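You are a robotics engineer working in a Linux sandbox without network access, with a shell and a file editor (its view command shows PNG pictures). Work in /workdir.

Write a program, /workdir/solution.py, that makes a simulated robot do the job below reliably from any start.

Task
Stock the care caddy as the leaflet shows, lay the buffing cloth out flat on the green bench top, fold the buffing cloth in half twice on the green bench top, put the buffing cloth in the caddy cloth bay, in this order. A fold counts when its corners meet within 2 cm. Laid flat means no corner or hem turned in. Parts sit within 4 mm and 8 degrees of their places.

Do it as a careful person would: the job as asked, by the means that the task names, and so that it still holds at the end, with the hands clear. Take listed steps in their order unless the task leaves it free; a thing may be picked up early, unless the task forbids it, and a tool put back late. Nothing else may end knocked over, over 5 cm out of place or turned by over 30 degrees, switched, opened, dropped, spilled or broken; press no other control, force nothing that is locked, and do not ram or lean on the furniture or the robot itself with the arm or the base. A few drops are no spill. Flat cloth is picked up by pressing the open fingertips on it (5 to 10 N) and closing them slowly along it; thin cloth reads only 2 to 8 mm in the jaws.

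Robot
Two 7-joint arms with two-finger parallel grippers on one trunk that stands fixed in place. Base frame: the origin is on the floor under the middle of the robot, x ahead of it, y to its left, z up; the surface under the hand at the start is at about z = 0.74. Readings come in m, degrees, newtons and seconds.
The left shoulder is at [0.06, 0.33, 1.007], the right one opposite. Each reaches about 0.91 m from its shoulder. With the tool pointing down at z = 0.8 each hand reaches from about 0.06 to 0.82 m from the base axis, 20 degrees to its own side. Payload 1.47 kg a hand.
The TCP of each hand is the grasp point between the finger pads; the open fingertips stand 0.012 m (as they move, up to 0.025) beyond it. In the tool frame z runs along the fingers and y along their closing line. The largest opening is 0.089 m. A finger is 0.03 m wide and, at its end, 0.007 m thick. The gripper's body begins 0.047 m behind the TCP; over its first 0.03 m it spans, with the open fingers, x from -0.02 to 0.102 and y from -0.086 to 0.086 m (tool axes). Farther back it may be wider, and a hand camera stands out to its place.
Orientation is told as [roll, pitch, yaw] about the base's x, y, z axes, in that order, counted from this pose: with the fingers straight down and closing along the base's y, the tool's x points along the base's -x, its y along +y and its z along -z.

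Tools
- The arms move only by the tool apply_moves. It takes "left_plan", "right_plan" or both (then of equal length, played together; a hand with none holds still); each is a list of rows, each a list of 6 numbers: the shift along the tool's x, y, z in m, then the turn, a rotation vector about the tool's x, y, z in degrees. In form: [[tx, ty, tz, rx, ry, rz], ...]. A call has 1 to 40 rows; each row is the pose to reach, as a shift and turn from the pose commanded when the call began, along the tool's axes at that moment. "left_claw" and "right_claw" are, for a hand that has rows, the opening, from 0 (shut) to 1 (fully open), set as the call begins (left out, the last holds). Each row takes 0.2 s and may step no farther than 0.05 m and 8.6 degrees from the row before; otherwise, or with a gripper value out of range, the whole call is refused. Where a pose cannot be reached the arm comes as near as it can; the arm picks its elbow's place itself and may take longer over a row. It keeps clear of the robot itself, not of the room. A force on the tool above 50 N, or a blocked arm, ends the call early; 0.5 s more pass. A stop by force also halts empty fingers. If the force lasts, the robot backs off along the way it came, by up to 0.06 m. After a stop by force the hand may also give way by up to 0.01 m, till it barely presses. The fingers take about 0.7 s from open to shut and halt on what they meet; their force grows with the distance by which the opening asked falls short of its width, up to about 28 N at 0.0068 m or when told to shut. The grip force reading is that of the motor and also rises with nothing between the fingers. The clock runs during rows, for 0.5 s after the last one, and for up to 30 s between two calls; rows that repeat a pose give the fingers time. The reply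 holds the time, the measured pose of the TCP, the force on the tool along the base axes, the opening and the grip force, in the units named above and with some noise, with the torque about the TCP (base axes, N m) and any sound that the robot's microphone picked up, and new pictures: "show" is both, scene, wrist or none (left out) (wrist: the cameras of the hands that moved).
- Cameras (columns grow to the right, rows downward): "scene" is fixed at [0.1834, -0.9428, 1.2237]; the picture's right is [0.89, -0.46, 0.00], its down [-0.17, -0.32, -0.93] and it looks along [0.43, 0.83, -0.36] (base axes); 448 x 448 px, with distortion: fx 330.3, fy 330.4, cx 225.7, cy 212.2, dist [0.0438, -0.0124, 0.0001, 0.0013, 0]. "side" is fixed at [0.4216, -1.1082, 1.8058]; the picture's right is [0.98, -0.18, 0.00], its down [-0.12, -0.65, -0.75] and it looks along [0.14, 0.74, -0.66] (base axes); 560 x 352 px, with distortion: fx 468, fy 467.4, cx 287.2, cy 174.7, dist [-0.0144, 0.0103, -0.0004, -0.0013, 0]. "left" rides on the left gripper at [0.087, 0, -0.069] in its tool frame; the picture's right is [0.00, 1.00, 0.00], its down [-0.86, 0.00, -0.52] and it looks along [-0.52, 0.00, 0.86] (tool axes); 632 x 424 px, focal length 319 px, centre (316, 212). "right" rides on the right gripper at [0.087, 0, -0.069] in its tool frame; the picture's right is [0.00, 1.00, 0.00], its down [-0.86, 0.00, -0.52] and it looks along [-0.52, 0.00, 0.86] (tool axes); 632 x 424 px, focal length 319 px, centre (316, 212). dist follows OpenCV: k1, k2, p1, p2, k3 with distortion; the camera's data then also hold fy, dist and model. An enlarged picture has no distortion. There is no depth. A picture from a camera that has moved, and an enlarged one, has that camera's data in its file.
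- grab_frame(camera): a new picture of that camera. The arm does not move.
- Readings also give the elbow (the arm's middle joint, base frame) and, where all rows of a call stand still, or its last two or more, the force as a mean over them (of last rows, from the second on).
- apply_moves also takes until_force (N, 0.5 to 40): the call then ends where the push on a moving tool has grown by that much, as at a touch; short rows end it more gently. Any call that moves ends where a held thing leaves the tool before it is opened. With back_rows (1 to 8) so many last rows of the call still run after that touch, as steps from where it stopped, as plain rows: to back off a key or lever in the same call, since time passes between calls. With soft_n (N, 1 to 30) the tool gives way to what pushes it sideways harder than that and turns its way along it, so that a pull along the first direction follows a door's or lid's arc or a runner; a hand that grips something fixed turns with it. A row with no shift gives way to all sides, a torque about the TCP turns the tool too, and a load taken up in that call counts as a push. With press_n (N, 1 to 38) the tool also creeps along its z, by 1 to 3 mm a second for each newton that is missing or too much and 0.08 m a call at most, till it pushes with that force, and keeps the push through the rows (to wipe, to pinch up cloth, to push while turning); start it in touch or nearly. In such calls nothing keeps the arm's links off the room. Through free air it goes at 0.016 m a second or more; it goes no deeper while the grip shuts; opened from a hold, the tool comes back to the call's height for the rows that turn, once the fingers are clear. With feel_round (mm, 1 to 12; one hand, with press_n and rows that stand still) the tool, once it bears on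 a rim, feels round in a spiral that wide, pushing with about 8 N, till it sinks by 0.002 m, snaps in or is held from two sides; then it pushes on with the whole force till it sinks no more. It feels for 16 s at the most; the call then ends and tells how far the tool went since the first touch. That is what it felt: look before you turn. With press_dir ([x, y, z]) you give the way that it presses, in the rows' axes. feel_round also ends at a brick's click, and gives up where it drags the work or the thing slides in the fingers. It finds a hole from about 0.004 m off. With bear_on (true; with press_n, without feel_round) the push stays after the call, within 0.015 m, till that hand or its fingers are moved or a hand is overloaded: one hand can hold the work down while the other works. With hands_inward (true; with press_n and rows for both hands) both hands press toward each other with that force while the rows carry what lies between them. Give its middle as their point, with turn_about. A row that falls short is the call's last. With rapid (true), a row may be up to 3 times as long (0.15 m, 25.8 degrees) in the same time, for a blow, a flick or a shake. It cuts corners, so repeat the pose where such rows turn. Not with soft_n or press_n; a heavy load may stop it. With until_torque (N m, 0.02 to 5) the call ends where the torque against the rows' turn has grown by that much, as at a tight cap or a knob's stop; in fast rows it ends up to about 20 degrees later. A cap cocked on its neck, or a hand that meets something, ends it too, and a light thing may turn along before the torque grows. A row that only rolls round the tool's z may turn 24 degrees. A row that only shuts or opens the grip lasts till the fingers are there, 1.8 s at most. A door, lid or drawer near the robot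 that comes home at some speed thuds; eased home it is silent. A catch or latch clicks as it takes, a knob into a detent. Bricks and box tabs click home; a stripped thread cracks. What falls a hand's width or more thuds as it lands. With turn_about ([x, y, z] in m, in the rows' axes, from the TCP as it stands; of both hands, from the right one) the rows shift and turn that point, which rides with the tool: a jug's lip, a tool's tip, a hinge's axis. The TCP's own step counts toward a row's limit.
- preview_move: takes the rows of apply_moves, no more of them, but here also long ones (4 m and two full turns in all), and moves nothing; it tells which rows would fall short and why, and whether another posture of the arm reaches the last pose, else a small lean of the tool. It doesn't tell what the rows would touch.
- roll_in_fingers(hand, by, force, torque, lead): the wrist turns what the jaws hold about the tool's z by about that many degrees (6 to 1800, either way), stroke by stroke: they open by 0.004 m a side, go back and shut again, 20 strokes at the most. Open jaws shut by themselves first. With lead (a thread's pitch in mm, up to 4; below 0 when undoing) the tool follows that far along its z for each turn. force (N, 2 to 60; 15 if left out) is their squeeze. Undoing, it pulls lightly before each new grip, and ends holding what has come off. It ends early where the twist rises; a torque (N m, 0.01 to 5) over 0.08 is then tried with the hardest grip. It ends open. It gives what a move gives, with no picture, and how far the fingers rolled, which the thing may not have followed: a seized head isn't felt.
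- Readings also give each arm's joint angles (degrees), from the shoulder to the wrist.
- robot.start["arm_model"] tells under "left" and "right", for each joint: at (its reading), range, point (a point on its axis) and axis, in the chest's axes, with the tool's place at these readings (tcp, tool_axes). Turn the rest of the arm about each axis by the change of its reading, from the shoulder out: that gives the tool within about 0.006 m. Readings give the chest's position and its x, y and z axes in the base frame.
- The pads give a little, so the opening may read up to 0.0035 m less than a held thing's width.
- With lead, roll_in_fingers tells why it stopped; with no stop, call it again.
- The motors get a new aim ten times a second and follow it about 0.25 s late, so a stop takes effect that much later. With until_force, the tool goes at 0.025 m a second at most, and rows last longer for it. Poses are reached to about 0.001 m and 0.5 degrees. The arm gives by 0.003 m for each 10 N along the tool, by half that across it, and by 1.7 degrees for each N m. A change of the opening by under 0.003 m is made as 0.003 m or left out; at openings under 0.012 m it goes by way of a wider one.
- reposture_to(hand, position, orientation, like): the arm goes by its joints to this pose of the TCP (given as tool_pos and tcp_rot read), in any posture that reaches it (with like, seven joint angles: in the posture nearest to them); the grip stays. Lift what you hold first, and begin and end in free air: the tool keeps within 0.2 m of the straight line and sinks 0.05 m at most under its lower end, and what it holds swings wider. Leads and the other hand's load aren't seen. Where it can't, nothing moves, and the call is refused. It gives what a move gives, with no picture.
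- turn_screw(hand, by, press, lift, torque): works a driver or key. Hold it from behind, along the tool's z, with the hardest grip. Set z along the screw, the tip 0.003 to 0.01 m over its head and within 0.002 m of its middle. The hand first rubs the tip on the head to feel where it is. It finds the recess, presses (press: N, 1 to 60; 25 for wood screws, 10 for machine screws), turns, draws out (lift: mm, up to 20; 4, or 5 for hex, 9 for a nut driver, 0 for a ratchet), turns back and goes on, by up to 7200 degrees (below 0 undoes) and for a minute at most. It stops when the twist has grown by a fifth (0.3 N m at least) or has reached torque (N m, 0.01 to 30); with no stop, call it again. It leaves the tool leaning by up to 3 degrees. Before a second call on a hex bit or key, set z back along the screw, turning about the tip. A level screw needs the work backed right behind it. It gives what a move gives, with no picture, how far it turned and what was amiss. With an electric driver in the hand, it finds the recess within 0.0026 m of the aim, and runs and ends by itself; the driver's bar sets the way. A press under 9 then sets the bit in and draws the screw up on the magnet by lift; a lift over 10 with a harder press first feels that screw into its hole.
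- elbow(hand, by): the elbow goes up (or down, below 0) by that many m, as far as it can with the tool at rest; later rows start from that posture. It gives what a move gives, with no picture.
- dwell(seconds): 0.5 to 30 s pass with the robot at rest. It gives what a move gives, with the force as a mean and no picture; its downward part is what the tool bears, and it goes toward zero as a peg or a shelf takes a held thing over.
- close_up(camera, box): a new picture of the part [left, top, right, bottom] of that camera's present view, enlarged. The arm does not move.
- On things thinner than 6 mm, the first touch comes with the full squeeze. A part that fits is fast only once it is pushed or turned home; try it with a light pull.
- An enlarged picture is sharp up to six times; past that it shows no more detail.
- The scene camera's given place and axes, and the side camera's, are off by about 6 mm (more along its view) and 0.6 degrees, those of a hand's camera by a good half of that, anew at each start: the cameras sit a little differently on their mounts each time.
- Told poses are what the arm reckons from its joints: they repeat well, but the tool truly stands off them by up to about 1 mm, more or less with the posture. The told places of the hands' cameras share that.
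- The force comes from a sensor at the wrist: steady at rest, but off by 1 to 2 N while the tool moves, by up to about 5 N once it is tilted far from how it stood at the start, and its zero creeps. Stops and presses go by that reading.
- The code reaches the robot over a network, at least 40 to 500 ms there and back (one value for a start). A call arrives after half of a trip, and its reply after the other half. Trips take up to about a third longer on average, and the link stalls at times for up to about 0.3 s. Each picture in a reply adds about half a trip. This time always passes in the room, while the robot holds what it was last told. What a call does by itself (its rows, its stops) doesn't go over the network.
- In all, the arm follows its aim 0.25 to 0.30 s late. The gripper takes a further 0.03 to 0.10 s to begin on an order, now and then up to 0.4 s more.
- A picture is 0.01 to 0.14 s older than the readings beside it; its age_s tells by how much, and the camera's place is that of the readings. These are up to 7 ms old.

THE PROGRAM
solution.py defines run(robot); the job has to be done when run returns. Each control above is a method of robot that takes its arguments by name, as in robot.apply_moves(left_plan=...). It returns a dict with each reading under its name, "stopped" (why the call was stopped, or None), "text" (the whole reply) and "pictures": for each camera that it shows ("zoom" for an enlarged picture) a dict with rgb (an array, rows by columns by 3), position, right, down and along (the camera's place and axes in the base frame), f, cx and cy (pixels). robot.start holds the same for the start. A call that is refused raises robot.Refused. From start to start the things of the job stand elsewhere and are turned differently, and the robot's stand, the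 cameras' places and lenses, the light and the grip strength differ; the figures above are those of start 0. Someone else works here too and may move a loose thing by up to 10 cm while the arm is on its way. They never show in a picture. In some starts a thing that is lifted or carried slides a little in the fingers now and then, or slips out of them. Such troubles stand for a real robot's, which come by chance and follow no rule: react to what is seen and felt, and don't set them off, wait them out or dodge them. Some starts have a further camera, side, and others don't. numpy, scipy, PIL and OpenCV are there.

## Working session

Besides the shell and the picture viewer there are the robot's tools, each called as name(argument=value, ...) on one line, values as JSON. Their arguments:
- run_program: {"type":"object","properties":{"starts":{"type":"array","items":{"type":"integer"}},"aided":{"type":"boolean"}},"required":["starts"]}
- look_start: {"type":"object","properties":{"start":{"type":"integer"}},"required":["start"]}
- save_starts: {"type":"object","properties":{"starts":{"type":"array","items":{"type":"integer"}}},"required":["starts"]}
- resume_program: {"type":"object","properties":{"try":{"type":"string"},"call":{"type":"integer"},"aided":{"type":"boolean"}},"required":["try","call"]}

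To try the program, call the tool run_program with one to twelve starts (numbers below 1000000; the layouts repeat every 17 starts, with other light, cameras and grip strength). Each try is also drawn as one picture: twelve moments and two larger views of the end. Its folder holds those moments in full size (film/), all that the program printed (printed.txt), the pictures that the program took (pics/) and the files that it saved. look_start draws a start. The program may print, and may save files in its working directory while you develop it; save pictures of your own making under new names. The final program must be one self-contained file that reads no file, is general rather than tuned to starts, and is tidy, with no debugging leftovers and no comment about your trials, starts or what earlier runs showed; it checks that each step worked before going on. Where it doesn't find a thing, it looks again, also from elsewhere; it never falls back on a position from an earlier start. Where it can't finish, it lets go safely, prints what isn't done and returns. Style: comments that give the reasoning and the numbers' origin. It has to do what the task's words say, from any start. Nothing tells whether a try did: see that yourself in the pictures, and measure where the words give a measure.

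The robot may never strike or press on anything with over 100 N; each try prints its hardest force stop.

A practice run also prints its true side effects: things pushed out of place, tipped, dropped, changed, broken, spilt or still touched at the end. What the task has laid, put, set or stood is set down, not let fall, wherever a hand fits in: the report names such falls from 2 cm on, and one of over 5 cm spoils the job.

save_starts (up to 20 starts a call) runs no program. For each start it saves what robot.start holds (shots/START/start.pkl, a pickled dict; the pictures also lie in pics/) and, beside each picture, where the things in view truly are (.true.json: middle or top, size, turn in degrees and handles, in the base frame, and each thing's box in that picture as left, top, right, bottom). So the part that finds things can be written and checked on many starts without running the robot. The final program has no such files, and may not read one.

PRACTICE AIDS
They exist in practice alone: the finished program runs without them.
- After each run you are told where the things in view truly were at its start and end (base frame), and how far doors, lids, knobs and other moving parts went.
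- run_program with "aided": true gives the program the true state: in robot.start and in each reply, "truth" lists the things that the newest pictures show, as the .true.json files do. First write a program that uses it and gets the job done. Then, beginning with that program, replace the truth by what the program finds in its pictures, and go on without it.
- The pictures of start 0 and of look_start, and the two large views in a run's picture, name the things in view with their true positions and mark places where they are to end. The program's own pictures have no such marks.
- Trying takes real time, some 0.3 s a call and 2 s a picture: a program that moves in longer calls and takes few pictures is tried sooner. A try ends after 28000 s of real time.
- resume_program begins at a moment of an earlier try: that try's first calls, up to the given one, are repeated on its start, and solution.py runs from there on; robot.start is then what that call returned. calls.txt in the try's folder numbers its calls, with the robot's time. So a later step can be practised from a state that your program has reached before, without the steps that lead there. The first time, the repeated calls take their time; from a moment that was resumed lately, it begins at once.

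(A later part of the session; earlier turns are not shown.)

View /workdir/v/a.png

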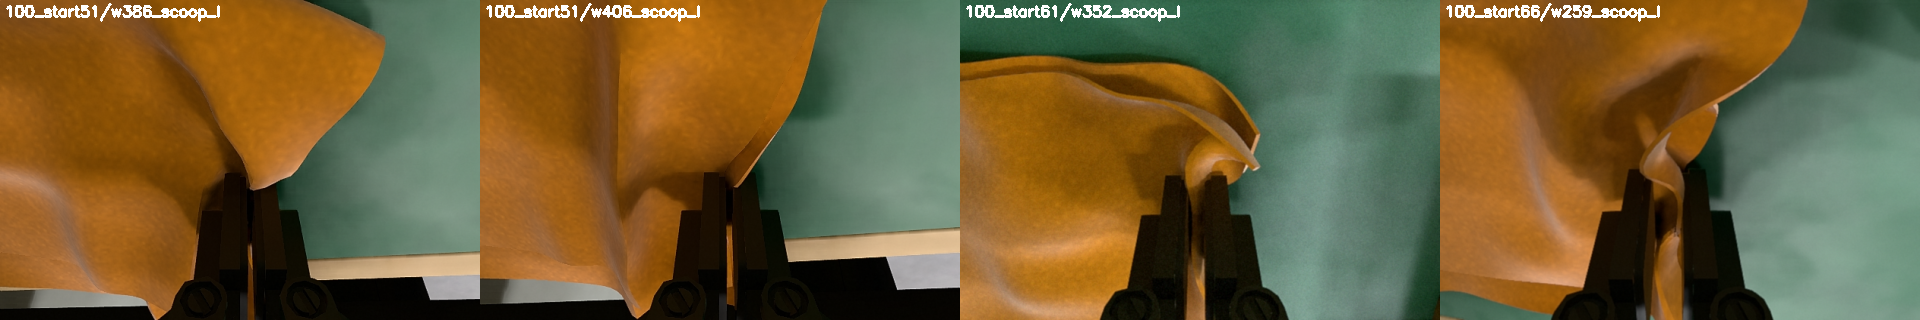

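```bash
cd /workdir; for i in 14 15 16 17 18 19 20 21 22 23 24 25; do echo "--- x$i"; cut -c1-230 dev/x$i.py; done | head -330; ls runs | wc -l
```

```text
--- x14
def show(c):
    o=c.look(); c.debug('sides',[],o); return o
WRIST=('shut',)
def run(robot):
    b=resumed(robot); g=b.rig; c=Cloth(b); c.spot=c.middle; c.folds=1
    o=show(c); q=o.quadrangle()[0]; b.park('right'); c.open=1
    along=unit(max((q[i+1]-q[i]+q[i-2]-q[i-1] for i in (0,1)),key=np.linalg.norm)); m=q.mean(0)
    for k,(press,bite) in enumerate(((2,0.045),(3,0.045),(4,0.045),(5,0.045),(7,0.045),(4,0.035),(7,0.035),(3,0.06))):
        p=at(m+along*(0.1-0.028*k)*np.sign(along[1]),BENCH); cl=bearing(along)+90
        plan=c.plan({'left':c.routes('left',[p],cl)})
        c.press_on(*plan,bite=bite,press=press); g.grip('left',0.0,rows=5,press_n=press); print(press,bite); c.debug('shut',['left'])
        g.grip('left',bite,rows=5,press_n=press); c.lift_off()
    show(c)
    print('rt',time.time()-g.t0,time.strftime('%X'))
--- x15
def folds(c,b,g):
    global SNAP,WRIST
    SNAP=('laid','up'); WRIST=('shut',)
    c.folds=0; o=show(c); c.fold(o); o=show(c); print(c.neat(o,1)); c.fold(o); o=show(c); print(c.neat(o,2))
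    c.put_away(o); o=show(c); print(c.neat(o,2),c.in_bay(o))
def shake(c,b,g):
    o=show(c); a,bb,wh=c.pairs(o)[0]; way=heading(180)
    plan=c.lay_plan(o,(a,bb),0,way,0.27,True); c.press_on(*plan); c.shut(); P=plan[0]
    c.carry({h:[P[h][2],(at((c.near+0.14,P[h][3][0][1]),P[h][3][0][2]+0.01),P[h][2][1])] for h in HANDS},step=0.03)
    _snap(c,'hang'); g.call('dwell',seconds=3); _snap(c,'dwell')
    for A in (0.02,0.04,0.06):
        r=g.play({h:[(g.pose(h)[0]+k*A*way,g.pose(h)[1]) for k in (1,-1,1,-1,1,-1,0)] for h in HANDS},step=0.15,rapid=True); print(r['stopped'],[g.opening(h) for h in HANDS])
        _snap(c,'sh%d'%(A*100)); g.call('dwell',seconds=2); _snap(c,'after')
    c.stretch_and_lay({h:[P[h][0],P[h][1],g.pose(h)]+P[h][3:] for h in HANDS},way,True); show(c)
--- x16
def folds(c,b,g):
    global SNAP,WRIST
    SNAP=('laid','up','carried'); WRIST=('shut',)
    c.folds=1; c.spine=heading(210); o=show(c); c.fold(o); o=show(c); print(c.neat(o,2))
    if c.folds==2: c.put_away(o); o=show(c); print(c.neat(o,2),c.in_bay(o))
def wipe(c,b,g):
    global WRIST
    WRIST=('pressed','op'); o=show(c); q=o.quadrangle()[0]; far=sorted(sorted(q,key=lambda p:-p[0])[:2],key=lambda p:-p[1]); al=unit(far[0]-far[1]); w=bearing(al)-90
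    S={h:(p-0.055*heading(w)-s*0.04*al,w) for h,p,s in zip(HANDS,far,(1,-1))}
    c.wipe(S,c.wipe_plan(S)); show(c)
--- x17
def wr(c,tag,hands=HANDS,box=(156,150,476,424)):
    g=c.rig
    for h in hands:
        p=g.call('close_up',camera=h,box=list(box))['pictures']['zoom']; pickle.dump(dict(pic=p),open(f'w{g.n:03d}_{tag}_{h[0]}.pkl','wb'))
    t=g.truth['buffing cloth']; print(tag,np.round(np.array(t['own_corners'])*1e3).astype(int).tolist(),[g.opening(h) for h in HANDS],[np.round(c.fingertip(h)*1e3).tolist() for h in HANDS])
def folds(c,b,g):
    def lay_fold(paths,way,target):
        P=paths
        c.carry({h:[P[h][2]] for h in P}); wr(c,'a'); _snap(c,'a')
        c.carry({h:[P[h][3]] for h in P}); wr(c,'top'); _snap(c,'top')
        for s in (0.3,0.5,0.75,1):
            c.carry({h:[between(P[h][3],P[h][4],s,0)[:2]] for h in P}); wr(c,f's{s}'); _snap(c,'s')
        c.carry({h:[P[h][5]] for h in P}); wr(c,'end'); _snap(c,'end')
        c.spot=target; c.let_go({hand: 0.012 * way for hand in paths}, opening=0.032)
    c.lay_fold=lay_fold; c.PRESS=10
    _p=c.press_on; c.press_on=lambda *a,**k:_p(*a,**{**k,'press':12})
    _s=c.shut; c.shut=lambda **k:_s(**{**k,'press':12})
    c.folds=1; c.spine=heading(210); o=show(c); c.fold(o); o=show(c); print(c.neat(o,2))
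--- x18
def wr(c,tag,hands=HANDS,box=(106,100,526,424),snap=True):
    g=c.rig
    for h in hands:
        p=g.call('close_up',camera=h,box=list(box))['pictures']['zoom']; pickle.dump(dict(pic=p),open(f'w{g.n:03d}_{tag}_{h[0]}.pkl','wb'))
    t=g.truth['buffing cloth']; print(tag,np.round(np.array(t['own_corners'])*1e3).astype(int).tolist(),[g.opening(h) for h in hands],[np.round(c.fingertip(h)*1e3).tolist() for h in hands])
    if snap: _snap(c,tag)
def scoop(c,out,bite,press):
    g=c.rig; n=int(np.ceil(bite/0.012)); ops=np.linspace(bite,0,n+1)
    for a,op in zip(ops,ops[1:]):
        g.play({h:[(g.pose(h)[0]-(a-op)/2*out,g.pose(h)[1])] for h in c.holding},grip=op,hold=1,press_n=press,anyway=True)
    g.grip(c.holding,0.0,rows=2,press_n=press)
def folds(c,b,g):
    c.folds=1; o=show(c); q=o.quadrangle()[0]; m=(q+np.roll(q,1,0))/2; b.park('right')
    ends=sorted(max((m[0::2],m[1::2]),key=lambda e:np.linalg.norm(e[0]-e[1])),key=lambda p:-p[1]); w=unit(ends[1]-ends[0]); B=0.035; bite=B+0.008
    p=at(ends[0]+(B-bite/2)*w,BENCH); s=at(ends[0]+B*w,BENCH); e=at(ends[1]-B*w,BENCH)
    pts=[p,s+0.004*UP,s+0.35*(e-s)+0.08*UP,s+0.65*(e-s)+0.08*UP,e+0.012*UP]
    plan=c.plan({'left':c.routes('left',pts,bearing(w))}); c.press_on(*plan,bite=bite,press=5); P=plan[0]['left']
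    scoop(c,-w,bite,5); wr(c,'shut',['left'])
    for i in (3,4,5): c.carry({'left':[P[i]]}); wr(c,f'c{i}',['left'])
    pos,rot=g.pose('left'); g.go('left',pos+0.0*w,grip=0.02,hold=2); wr(c,'open',['left'])
    g.go('left',pos+0.055*w-0.004*UP,step=0.01); wr(c,'on',['left']); c.lift_off()
    c.folds=2; c.spot=(ends[1]-0.07*w); o=show(c); print(c.neat(o,2))
--- x19
def wr(c,tag,hands=HANDS,box=(106,100,526,424),snap=True):
    g=c.rig
    for h in hands:
        p=g.call('close_up',camera=h,box=list(box))['pictures']['zoom']; pickle.dump(dict(pic=p),open(f'w{g.n:03d}_{tag}_{h[0]}.pkl','wb'))
    t=g.truth['buffing cloth']; print(tag,np.round(np.array(t['own_corners'])*1e3).astype(int).tolist(),[g.opening(h) for h in hands],[np.round(c.fingertip(h)*1e3,1).tolist() for h in hands],[g.now[h+'_wrist_force'] for h in hands
    if snap: _snap(c,tag)
def straddle(inner,out,rot,op,rise):
    th=np.arcsin(rise/(op+0.007)); R=turn(unit(np.cross(UP,out)),th)@rot; y=R[:,1]*np.sign(R[:,1]@out)
    return inner+op/2*y-tip_length(op)*R[:,2],R
def scoop(c,h,s,out,rot,bite,press,rise):
    g=c.rig; P=straddle(s+rise*UP,out,rot,bite,rise)
    g.go(h,P[0]+0.004*UP,P[1],step=0.02); g.go(h,*P,step=0.005,until_force=3); g.grip(h,bite,rows=4,press_n=press); c.holding=[h]
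    dz=g.pose(h)[0][2]-P[0][2]; print('dz',dz,P[1][:,2]); wr(c,'p',[h],snap=False)
    for op in np.linspace(bite,0.008,4)[1:]:
        g.play({h:[straddle(s+(rise+dz)*UP,out,rot,op,rise)]},grip=op,hold=1,press_n=press,anyway=True); wr(c,'s',[h],snap=False)
    g.grip(c.holding,0.0,rows=3,press_n=press)
def away(c,b,g,face=30,B=0.035,rise=0.005):
    c.folds=2; c.spot=np.array([0.554,0.062,BENCH]); o=show(c); q=o.quadrangle()[0]; m=(q+np.roll(q,1,0))/2; b.park('right')
    i=np.argmax((m-o.centre)@heading(face)); out=unit(np.cross(q[i]-q[i-1],UP)); bite=B+0.008
    p=at(m[i]-(B-bite/2)*out,BENCH); s=at(m[i]-B*out,BENCH); T=b.caddy.point(Caddy.BAY,Caddy.BAY_FLOOR); L=SIDE/2-B
    for way,h in itertools.product((0,180),HANDS[::-1]):
        w=heading(way); e=T+(SIDE/4-B)*w
        pts=[p,at(s-0.06*out,0.90),at(e-(L+0.01)*w,0.90),e-(L+0.005)*w+(L+0.01)*UP,e-0.05*w+0.06*UP,e+0.012*UP]
        plan=c.plan({h:c.routes(h,pts,bearing(out),wrap(way-bearing(out)))})
        if plan: break
    print(way,h); P=plan[0][h]; b.travel(h,P[0],grip=bite); g.swing_elbow(h,plan[1][h]); g.go(h,P[1][0]+0.02*UP,P[1][1])
    scoop(c,h,s,out,P[1][1],bite,5,rise); wr(c,'shut',[h])
    for i in range(2,7): c.carry({h:[P[i]]}); wr(c,f'c{i}',[h]*(i in (2,6)))
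    opened=0.008
    for op in (0.02,0.035):
        g.go(h,g.pose(h)[0]+(op-opened)/2*w,grip=op,hold=1,press_n=4,anyway=True); opened=op; wr(c,'op',[h],snap=False)
    c.lift_off(); c.spot=T; o=show(c); print(c.neat(o,2),c.in_bay(o))
--- x20
def wr(c,tag,hands=HANDS,box=(106,100,526,424),snap=True):
    g=c.rig
    for h in hands:
        p=g.call('close_up',camera=h,box=list(box))['pictures']['zoom']; pickle.dump(dict(pic=p),open(f'w{g.n:03d}_{tag}_{h[0]}.pkl','wb'))
    t=g.truth['buffing cloth']; print(tag,np.round(np.array(t['own_corners'])*1e3).astype(int).tolist(),[g.opening(h) for h in hands],[np.round(c.fingertip(h)*1e3,1).tolist() for h in hands],[g.now[h+'_wrist_force'] for h in hands
    if snap: _snap(c,tag)
def away(c,b,g,face=120,bite=0.075,press=10):
    c.folds=2; c.spot=np.array([0.554,0.062,BENCH]); o=show(c); q=o.quadrangle()[0]; m=(q+np.roll(q,1,0))/2; b.park('right')
    i=np.argmax((m-o.centre)@heading(face)); out=unit(np.cross(q[i]-q[i-1],UP))
    p=at(q.mean(0),BENCH); T=b.caddy.point(Caddy.BAY,Caddy.BAY_FLOOR)
    for way,h in itertools.product((180,90),HANDS[::-1]):
        pts=[p,at(p,0.85),at(T,0.85),T+0.04*UP,T+0.008*UP]
        plan=c.plan({h:c.routes(h,pts,bearing(out),wrap(way-bearing(out)))})
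        if plan: break
    print(way,h); P=plan[0][h]; b.travel(h,P[0],grip=bite); g.swing_elbow(h,plan[1][h]); g.go(h,P[1][0]+0.02*UP,P[1][1])
    g.go(h,P[1][0]-0.003*UP,step=0.005,until_force=4); g.grip(h,bite,rows=4,press_n=press); c.holding=[h]; wr(c,'p',[h],snap=False)
    for op in (0.055,0.035,0.018,0): g.grip(h,op,rows=3,press_n=press); wr(c,'s',[h],snap=False)
    for i in range(2,6): c.carry({h:[P[i]]}); wr(c,f'c{i}',[h]*(i in (2,5)))
    g.grip(h,0,rows=4,press_n=6)
    for op in (0.03,0.05,0.07,0.085):
        g.grip(h,op,rows=3,press_n=6); wr(c,'op',[h],snap=False)
    c.lift_off(); c.spot=T; o=show(c); print(c.neat(o,2),c.in_bay(o))
--- x21
def wr(c,tag,hands=HANDS,box=(106,100,526,424),snap=True):
    g=c.rig
    for h in hands:
        p=g.call('close_up',camera=h,box=list(box))['pictures']['zoom']; pickle.dump(dict(pic=p),open(f'w{g.n:03d}_{tag}_{h[0]}.pkl','wb'))
    t=g.truth['buffing cloth']; print(tag,np.round(np.array(t['own_corners'])*1e3).astype(int).tolist(),[g.opening(h) for h in hands],[np.round(c.fingertip(h)*1e3).tolist() for h in hands])
    if snap: _snap(c,tag)
SNAP=()
def away(c,b,g):
    face,taken,flip,press,gap=[V.get(k,d) for k,d in dict(face=120,taken=0.04,flip=1,press=5,gap=0.008).items()]; print(V)
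    c.folds=2; c.spot=np.array(V.get('spot',[0.554,0.062,BENCH])); o=show(c); q=o.quadrangle()[0]; m=(q+np.roll(q,1,0))/2; b.park('right')
    i=np.argmax((m-o.centre)@heading(face)); out=unit(np.cross(q[i]-q[i-1],UP)); bite=taken+gap
    s=at(m[i]-taken*out,BENCH); p=s+bite/2*out; T=b.caddy.point(Caddy.BAY,Caddy.BAY_FLOOR); L=SIDE/2-taken
    for way,h in itertools.product(np.degrees(b.caddy.pose[2])+np.array((270,180,0) if flip else (180,0,270)),HANDS[::-1]):
        w=heading(way); e=T+(SIDE/4-taken)*w
        pts=[p,at(s-0.02*out,BENCH+0.06),at(s-0.05*out,BENCH+L+0.055),at(e-(L+0.03)*w,BENCH+L+0.055),e-0.03*w+0.035*UP,e+0.012*UP,e+0.03*w]
        plan=c.plan({h:c.routes(h,pts,bearing(out),wrap(way-bearing(out)+180*flip))})
        if plan: break
    print(way,h); P=plan[0][h]; c.press_on(*plan,bite=bite,press=press)
    ops=np.linspace(bite,0,int(bite/0.012)+1); k=len(ops)//2
    c.slide({h:-out},ops[:k+1],press); c.slide({h:-out},ops[k:],press); g.grip(h,0,rows=4,press_n=press); wr(c,'shut',[h],snap=False)
    for i in range(2,7):
        c.carry({h:[P[i]]})
        if i in (3,6): wr(c,f'c{i}',[h],snap=False)
    g.grip(h,0,rows=5,press_n=5); c.slide({h:w},np.linspace(0.01,bite,5),5); wr(c,'on',[h],snap=False)
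    c.lift_off(); c.spot=T; o=show(c); print(c.neat(o,2),c.in_bay(o))
--- x22
SNAP=V.get('snap',('shut','laid')); WRIST=V.get('wrist',('laid','open')); VAR.update(V)
def rest(c,b,g):
    c.folds=V.get('folds'); c.spot=np.array(V.get('spot',c.spot))
    try: c.stow(); print('DONE')
    except Failed: show(c)

def two(c,b,g):
    c.folds=1; c.fold_again(show(c)); c.put_away(show(c)); show(c)
def one(c,b,g):
    c.folds=2; c.put_away(show(c)); show(c)
--- x23
SNAP=V.get('snap',()); WRIST=V.get('wrist',()); VAR.update(V)
def wr(c,tag,hands=HANDS,box=(166,160,466,360),snap=False):
    g=c.rig
    for h in hands:
        p=g.call('close_up',camera=h,box=list(box))['pictures']['zoom']; pickle.dump(dict(pic=p),open(f'w{g.n:03d}_{tag}_{h[0]}.pkl','wb'))
    t=g.truth['buffing cloth']; print(tag,np.round(np.array(t['own_corners'])*1e3).astype(int).tolist(),[g.opening(h) for h in hands],[np.round(c.fingertip(h)*1e3).tolist() for h in hands])
    if snap: _snap(c,tag)
def fold2(c,b,g):
    c.folds=1; o=show(c); (taken,bite),press=V.get("take2",(0.035,0.043)),V.get('press',5); print(V)
    q=o.quadrangle()[0]; m=(q+np.roll(q,1,0))/2
    hem,target=sorted(max(m[0::2],m[1::2],key=lambda e:np.linalg.norm(e[0]-e[1])),key=lambda p:p[1]); way=unit(target-hem)
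    start,end=at(hem+taken*way,BENCH),at(target-taken*way,BENCH); rise=0.357*np.linalg.norm(end-start)*UP
    pts=[start-bite/2*way,start+0.35*(end-start)+rise,start+0.65*(end-start)+rise,end+0.012*UP,end+(taken+0.02)*way+0.008*UP]
    h,plan=c.one_hand(lambda hand:c.routes(hand,pts,bearing(way))); P=plan[0][h]
    P[1]=(P[1][0],turn(np.cross(way,UP),np.radians(V.get('tilt',0)))@P[1][1])
    c.press_on(*plan,bite=bite,press=press); wr(c,'p',[h])
    c.slide({h:way},np.linspace(bite,0,5),press); g.grip(h,0,rows=4,press_n=press); wr(c,'shut',[h])
    for how in V.get('clear',('re','re','twist','lean')):
        if g.opening(h)<0.0075: break
        pos,rot=g.pose(h); tip=c.fingertip(h)
        R={'re':rot,'twist':turn(UP,0.35)@rot,'lean':turn(np.cross(way,UP),-0.35)@rot}[how]
        g.grip(h,0.018,rows=3,press_n=2); g.go(h,tip-tip_length(0.01)*R[:,2]+0.002*UP*(how=='lean'),R,anyway=True); g.grip(h,0,rows=5,**({} if how=='lean' else {'press_n':press})); wr(c,how,[h])
    c.carry({h:P[2:3]}); wr(c,'c',[h]); c.carry({h:P[3:-1]}); c.unroll(plan[0]); c.folds=2; c.spot=(hem+3*target)/4; show(c)
def under(pivot,way,rot,op,lean):
    R=turn(np.cross(way,UP),np.radians(lean))@rot; y=R[:,1]*np.sign(R[:,1]@way)
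    return pivot+(op/2+0.007)*y-tip_length(op)*R[:,2],R
def scoop(c,h,plan,way,bite,press):
    g=c.rig; P=plan[0][h]; rot=P[1][1]; P[1]=(P[1][0],turn(np.cross(way,UP),np.radians(V.get('tilt',2)))@rot)
    c.press_on(*plan,bite=bite,press=press); least=V.get('least',0.016)
    c.slide({h:way},np.linspace(bite,least,4),press); wr(c,'s',[h])
    op=V.get('op',0.03); anchor=at(c.fingertip(h)+least/2*way,BENCH+0.0005)
    g.play({h:[under(anchor-(op+0.007)*way,way,rot,op,8)]},grip=op,hold=1,anyway=True)
    g.play({h:[under(anchor-(op+0.007)*way,way,rot,op,V.get('lean',35)),under(anchor-V.get('short',0.018)*way,way,rot,op,V.get('lean',35))]},step=0.006,anyway=True); wr(c,'under',[h],snap=True)
    g.grip(h,0,rows=4); wr(c,'shut',[h])
def away(c,b,g):
    taken=V.get('taken',0.04); bite=taken+0.008; print(V)
    c.folds=2; o=show(c); q=o.quadrangle()[0]; m=(q+np.roll(q,1,0))/2
    i=np.argmax((m-o.centre)@heading(270)); out=unit(np.cross(q[i]-q[i-1],UP))
    s=at(m[i]-taken*out,BENCH); p=s+bite/2*out; T=b.caddy.point(Caddy.BAY,Caddy.BAY_FLOOR); held=V.get('held',0.03); L=SIDE/2-held
    way=np.degrees(b.caddy.pose[2])+V.get('way',270); w=heading(way); e=T+(SIDE/4-held+0.005)*w
    pts=[p,at(s-0.02*out,BENCH+0.06),at(s-0.07*out,BENCH+L+0.065),at(e-(L+0.005)*w,BENCH+L+0.065),e-L*w+(L+0.015)*UP,e-0.035*w+0.05*UP,e+0.014*UP,e+0.02*w+0.014*UP]
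    h,plan=c.one_hand(lambda h:c.routes(h,pts,bearing(out),wrap(way-bearing(out)))); P=plan[0][h]
    scoop(c,h,plan,-out,bite,V.get('press',5))
    for i in range(2,8):
        c.carry({h:[P[i]]})
        if i in (3,7): wr(c,f'c{i}',[h]*(i==7),snap=i==3)
    c.unroll(plan[0]); c.spot=T; o=show(c); print(c.neat(o,2),c.in_bay(o))
def iron(c,b,g):
    c.folds=2; o=show(c); print(V)
    for side,inset in V.get('strokes',((0.03,0.022),(-0.03,0.022))):
        q=o.quadrangle()[0]; m=(q+np.roll(q,1,0))/2; i=np.argmax((m-o.centre)@heading(270)); out=unit(np.cross(q[i]-q[i-1],UP))
        p=at(m[i]-inset*out+(side,0,0),Caddy.BAY_FLOOR); ops=(0.013,0.033,0.052,0.068,0.08,FULL_OPENING)
        h,plan=c.one_hand(lambda h:c.routes(h,[p,p-0.038*out],bearing(out),openings=(ops[0],ops[-1])))
        paths={h:[(pos,turn(np.cross(-out,UP),np.radians(V.get('tilt',0.7)))@rot) for pos,rot in plan[0][h]]}
        c.press_on(paths,plan[1],bite=ops[0],press=V.get('press',5)); c.slide({h:-out},ops,V.get('press',5)); wr(c,'w',[h],box=(106,100,526,380)); c.lift_off(); o=show(c)
--- x24
exec_=None
def away2(c,b,g):
    taken=V.get('taken',0.04); bite=taken+0.008; print(V); side=V.get('side',180)
    c.folds=2; o=show(c); q=o.quadrangle()[0]; m=(q+np.roll(q,1,0))/2
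    if side%90: m=q
    i=np.argmax((m-o.centre)@heading(side)); out=unit(np.cross(q[i]-q[i-1],UP)) if side%90==0 else unit(q[i]-q[i-2])
    half=SIDE/4*(1.414 if side%90 else 1); edge=m[i]+V.get('along',0)*np.cross(UP,out)
    s=at(edge-taken*out,BENCH); p=s+bite/2*out; T=b.caddy.point(Caddy.BAY,Caddy.BAY_FLOOR); held=V.get('held',0.03); L=2*half-held
    way=np.degrees(b.caddy.pose[2])+side; w=heading(way); e=T+(half-held+0.005)*w+V.get('along',0)*np.cross(UP,w)
    pts=[p,at(s-0.02*out,BENCH+0.06),at(s-0.07*out,BENCH+L+0.065),at(e-(L+0.005)*w,BENCH+L+0.065),e-L*w+(L+0.015)*UP,e-0.035*w+0.05*UP,e+0.014*UP,e+V.get('on',0.02)*w+0.014*UP]
    h,plan=c.one_hand(lambda h:c.routes(h,pts,bearing(out),wrap(way-bearing(out)))); P=plan[0][h]
    if V.get('plain'):
        press=V.get('press',5); P[1]=(P[1][0],turn(np.cross(-out,UP),np.radians(2))@P[1][1])
        c.press_on(*plan,bite=bite,press=press); c.slide({h:-out},np.linspace(bite,0,5),press); g.grip(h,0,rows=4,press_n=press); wr(c,'shut',[h])
    else: scoop(c,h,plan,-out,bite,V.get('press',5))
    for i in range(2,8):
        c.carry({h:[P[i]]})
        if i in (3,7): wr(c,f'c{i}',[h]*(i==7),snap=i==3)
    c.unroll(plan[0]); c.spot=T; o=show(c); print(c.neat(o,2),c.in_bay(o))
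def tries(c,b,g):
    c.folds=1; o=show(c); print(V)
    q=o.quadrangle()[0]; m=(q+np.roll(q,1,0))/2
    ends=sorted(max(m[0::2],m[1::2],key=lambda e:np.linalg.norm(e[0]-e[1])),key=lambda p:p[1])
    for k,(end,along,taken,skew,tilt) in enumerate(V['tries']):
        hem,target=ends[end],ends[1-end]; w0=unit(target-hem); way=heading(bearing(w0)+skew); bite=taken+0.008+0.015*abs(np.tan(np.radians(skew))); press=5
        start=at(hem+along*np.cross(UP,w0)+taken*way,BENCH)
        h,plan=c.one_hand(lambda hand:c.routes(hand,[start-bite/2*way,start+0.03*UP],bearing(way)) if hand==HANDS[1-end] else []); P=plan[0][h]
        P[1]=(P[1][0],turn(np.cross(way,UP),np.radians(tilt))@P[1][1])
        c.press_on(*plan,bite=bite,press=press)
        c.slide({h:way},np.linspace(bite,0,5),press); g.grip(h,0,rows=4,press_n=press); w1=g.opening(h)
        g.go(h,g.pose(h)[0]+0.012*UP+0.005*way,step=0.006,anyway=True); w2=g.opening(h)
        p=g.call('close_up',camera=h,box=[166,160,466,360])['pictures']['zoom']; pickle.dump(dict(pic=p),open(f'w{g.n:03d}_{k}_{w1*1e3:.1f}_{w2*1e3:.1f}.pkl','wb'))
        g.go(h,g.pose(h)[0]-0.012*UP-0.005*way,step=0.006,anyway=True)
        c.slide({h:-way},np.linspace(0.012,bite+0.012,4),3); c.lift_off()
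        print((end,along,taken,skew,tilt),w1,w2)
    show(c)
--- x25
SNAP=V.get('snap',()); WRIST=V.get('wrist',('scoop',)); VAR.update(V)
def tr(c,tag,h):
    g=c.rig; _snap(c,tag); t=g.truth['buffing cloth']; f=c.fingertip(h)
    print(tag,np.round((np.array(t['own_corners'])-f)*1e3).astype(int).tolist(),_apart(t['own_corners'],2),g.opening(h))
def stepwise(c):
    old=c.carry
    def carry(paths,**k):
        (h,P),=paths.items()
        for i,p in enumerate(P):
            old({h:[p]},**k)
            if i in V.get('at',(0,2,4)): tr(c,f'c{i}',h)
    c.carry=carry
def under(pivot,way,rot,op,lean):
    R=turn(np.cross(way,UP),np.radians(lean))@rot; y=R[:,1]*np.sign(R[:,1]@way)
    return pivot+(op/2+0.007)*y-tip_length(op)*R[:,2],R
def leanscoop(c,plan,way,taken):
    g=c.rig; (h,P),=plan[0].items(); rot=P[1][1]; P[1]=(P[1][0],turn(np.cross(way,UP),np.radians(V.get('tilt',2)))@rot); bite=taken+0.008; press=5
    c.press_on(*plan,bite=bite,press=press); least=V.get('least',0.016)
    c.slide({h:way},np.linspace(bite,least,4),press); c.debug('scoop',[h])
    op=V.get('op',0.03); anchor=at(c.fingertip(h)+least/2*way,BENCH+0.0005)
    g.play({h:[under(anchor-(op+0.007)*way,way,rot,op,8)]},grip=op,hold=1,anyway=True)
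    g.play({h:[under(anchor-(op+0.007)*way,way,rot,op,V.get('lean',35)),under(anchor-V.get('short',0.018)*way,way,rot,op,V.get('lean',35))]},step=0.006,anyway=True); c.debug('scoop',[h])
    g.grip(h,0,rows=4); c.debug('scoop',[h]); return True
def away(c,b,g):
    print(V); c.folds=2; c.spine=heading(180); stepwise(c); b.check_caddy=lambda:None
    if V.get('how')=='lean': c.scoop=lambda *a:leanscoop(c,*a)
    c.put_away(show(c)); show(c)
def corner(c,b,g):
    print(V); c.folds=2; stepwise(c); o=show(c); q=o.quadrangle()[0]; t=np.mean(g.truth['buffing cloth']['own_corners'],0)
    i=np.argmin(np.linalg.norm(q-t,axis=1)); edge,out=at(q[i],BENCH),unit(q[i]-q[i-2]); taken=V.get('taken',0.045); caddy=b.caddy
    bay=caddy.point(Caddy.BAY,Caddy.BAY_FLOOR); half=SIDE/4*2**.5; hanging=2*half-taken+0.005; courses=[]
    for turned in sorted(wrap(np.degrees(caddy.pose[2])+45+90*np.arange(4)-bearing(out)),key=abs):
        way=heading(bearing(out)+turned); end=bay+(half-taken+V.get('more',0.0))*way
        courses.append(([edge-(taken+0.02)*out+0.06*UP,edge-(taken+0.1)*out+(hanging+0.065)*UP,at(end-(hanging+0.01)*way,BENCH+hanging+0.065),end-(hanging+0.01)*way+(hanging+0.015)*UP,end-0.035*way+0.05*UP,end+0.012*UP,end+0.015*w
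    plan=c.edge_plan(edge,-out,taken,courses); (h,P),=plan[0].items(); way=unit(at(P[-1][0]-P[-2][0],0)); print(h,bearing(out),bearing(way))
    if c.scoop(plan,-out,taken):
        c.spot=bay; c.carry({h:P[2:-1]}); c.debug('scoop',[h])
        if V.get('rel','rev')=='rev':
            g.grip(h,0,rows=4,press_n=3); c.slide({h:way},(0.005,0.018,0.033),3); c.debug('scoop',[h]); c.lift_off()
        else: c.unroll(plan[0])
    show(c)
def tipped(rot,inward,h,op): return turn(np.cross(inward,UP),min(np.arctan2(h,op+0.007),0.18))@rot
def scoop2(c,plan,inward,taken):
    g=c.rig; (h,P),=plan[0].items(); bite=taken+c.BESIDE; H=V.get('h',0.0); press=V.get('press',9); rot=P[1][1]
    tip=P[1][0]+tip_length(0.01)*rot[:,2]; R=tipped(rot,inward,H,bite); P[1]=tip-tip_length(0.01)*R[:,2],R
    c.press_on(*plan,bite=bite,press=press); c.debug('scoop',[h]); ops=np.linspace(bite,0,6)
    for a,o in zip(ops,ops[1:]):
        pos,r0=g.pose(h); R=tipped(rot,inward,H,o)
        g.play({h:[(pos+tip_length(a)*r0[:,2]+(a-o)/2*inward-tip_length(o)*R[:,2],R)]},step=0.01,grip=o,hold=1,anyway=True,press_n=press)
    g.grip(h,0,rows=4,press_n=press); c.debug('scoop',[h]); return True
def corner2(c,b,g):
    c.BESIDE=V.get('beside',0.008); c.scoop=lambda *a:scoop2(c,*a); corner(c,b,g)
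def spine2(c,b,g):
    print(V); c.folds=2; stepwise(c); b.check_caddy=lambda:None; o=show(c); t=np.mean(g.truth['buffing cloth']['own_corners'],0)
    c.spine=heading(90*np.sign(o.centre[1]-t[1])); c.put_away(o); show(c)
def comb(c,b,g):
    c.PROPPED=V.get("propped",0.02)
    print(V); c.folds=2; stepwise(c); o=show(c); q=o.quadrangle()[0]; m=o.middles(); t=np.mean(g.truth['buffing cloth']['own_corners'],0)
    sp=heading(90*np.sign(o.centre[1]-t[1])) if V.get('side','S')=='S' else heading(180)
    i=np.argmax(m@sp); edge,out=at(m[i],BENCH),unit(np.cross(q[i]-q[i-1],UP)); taken=V.get('taken',0.055); caddy=b.caddy
205
```

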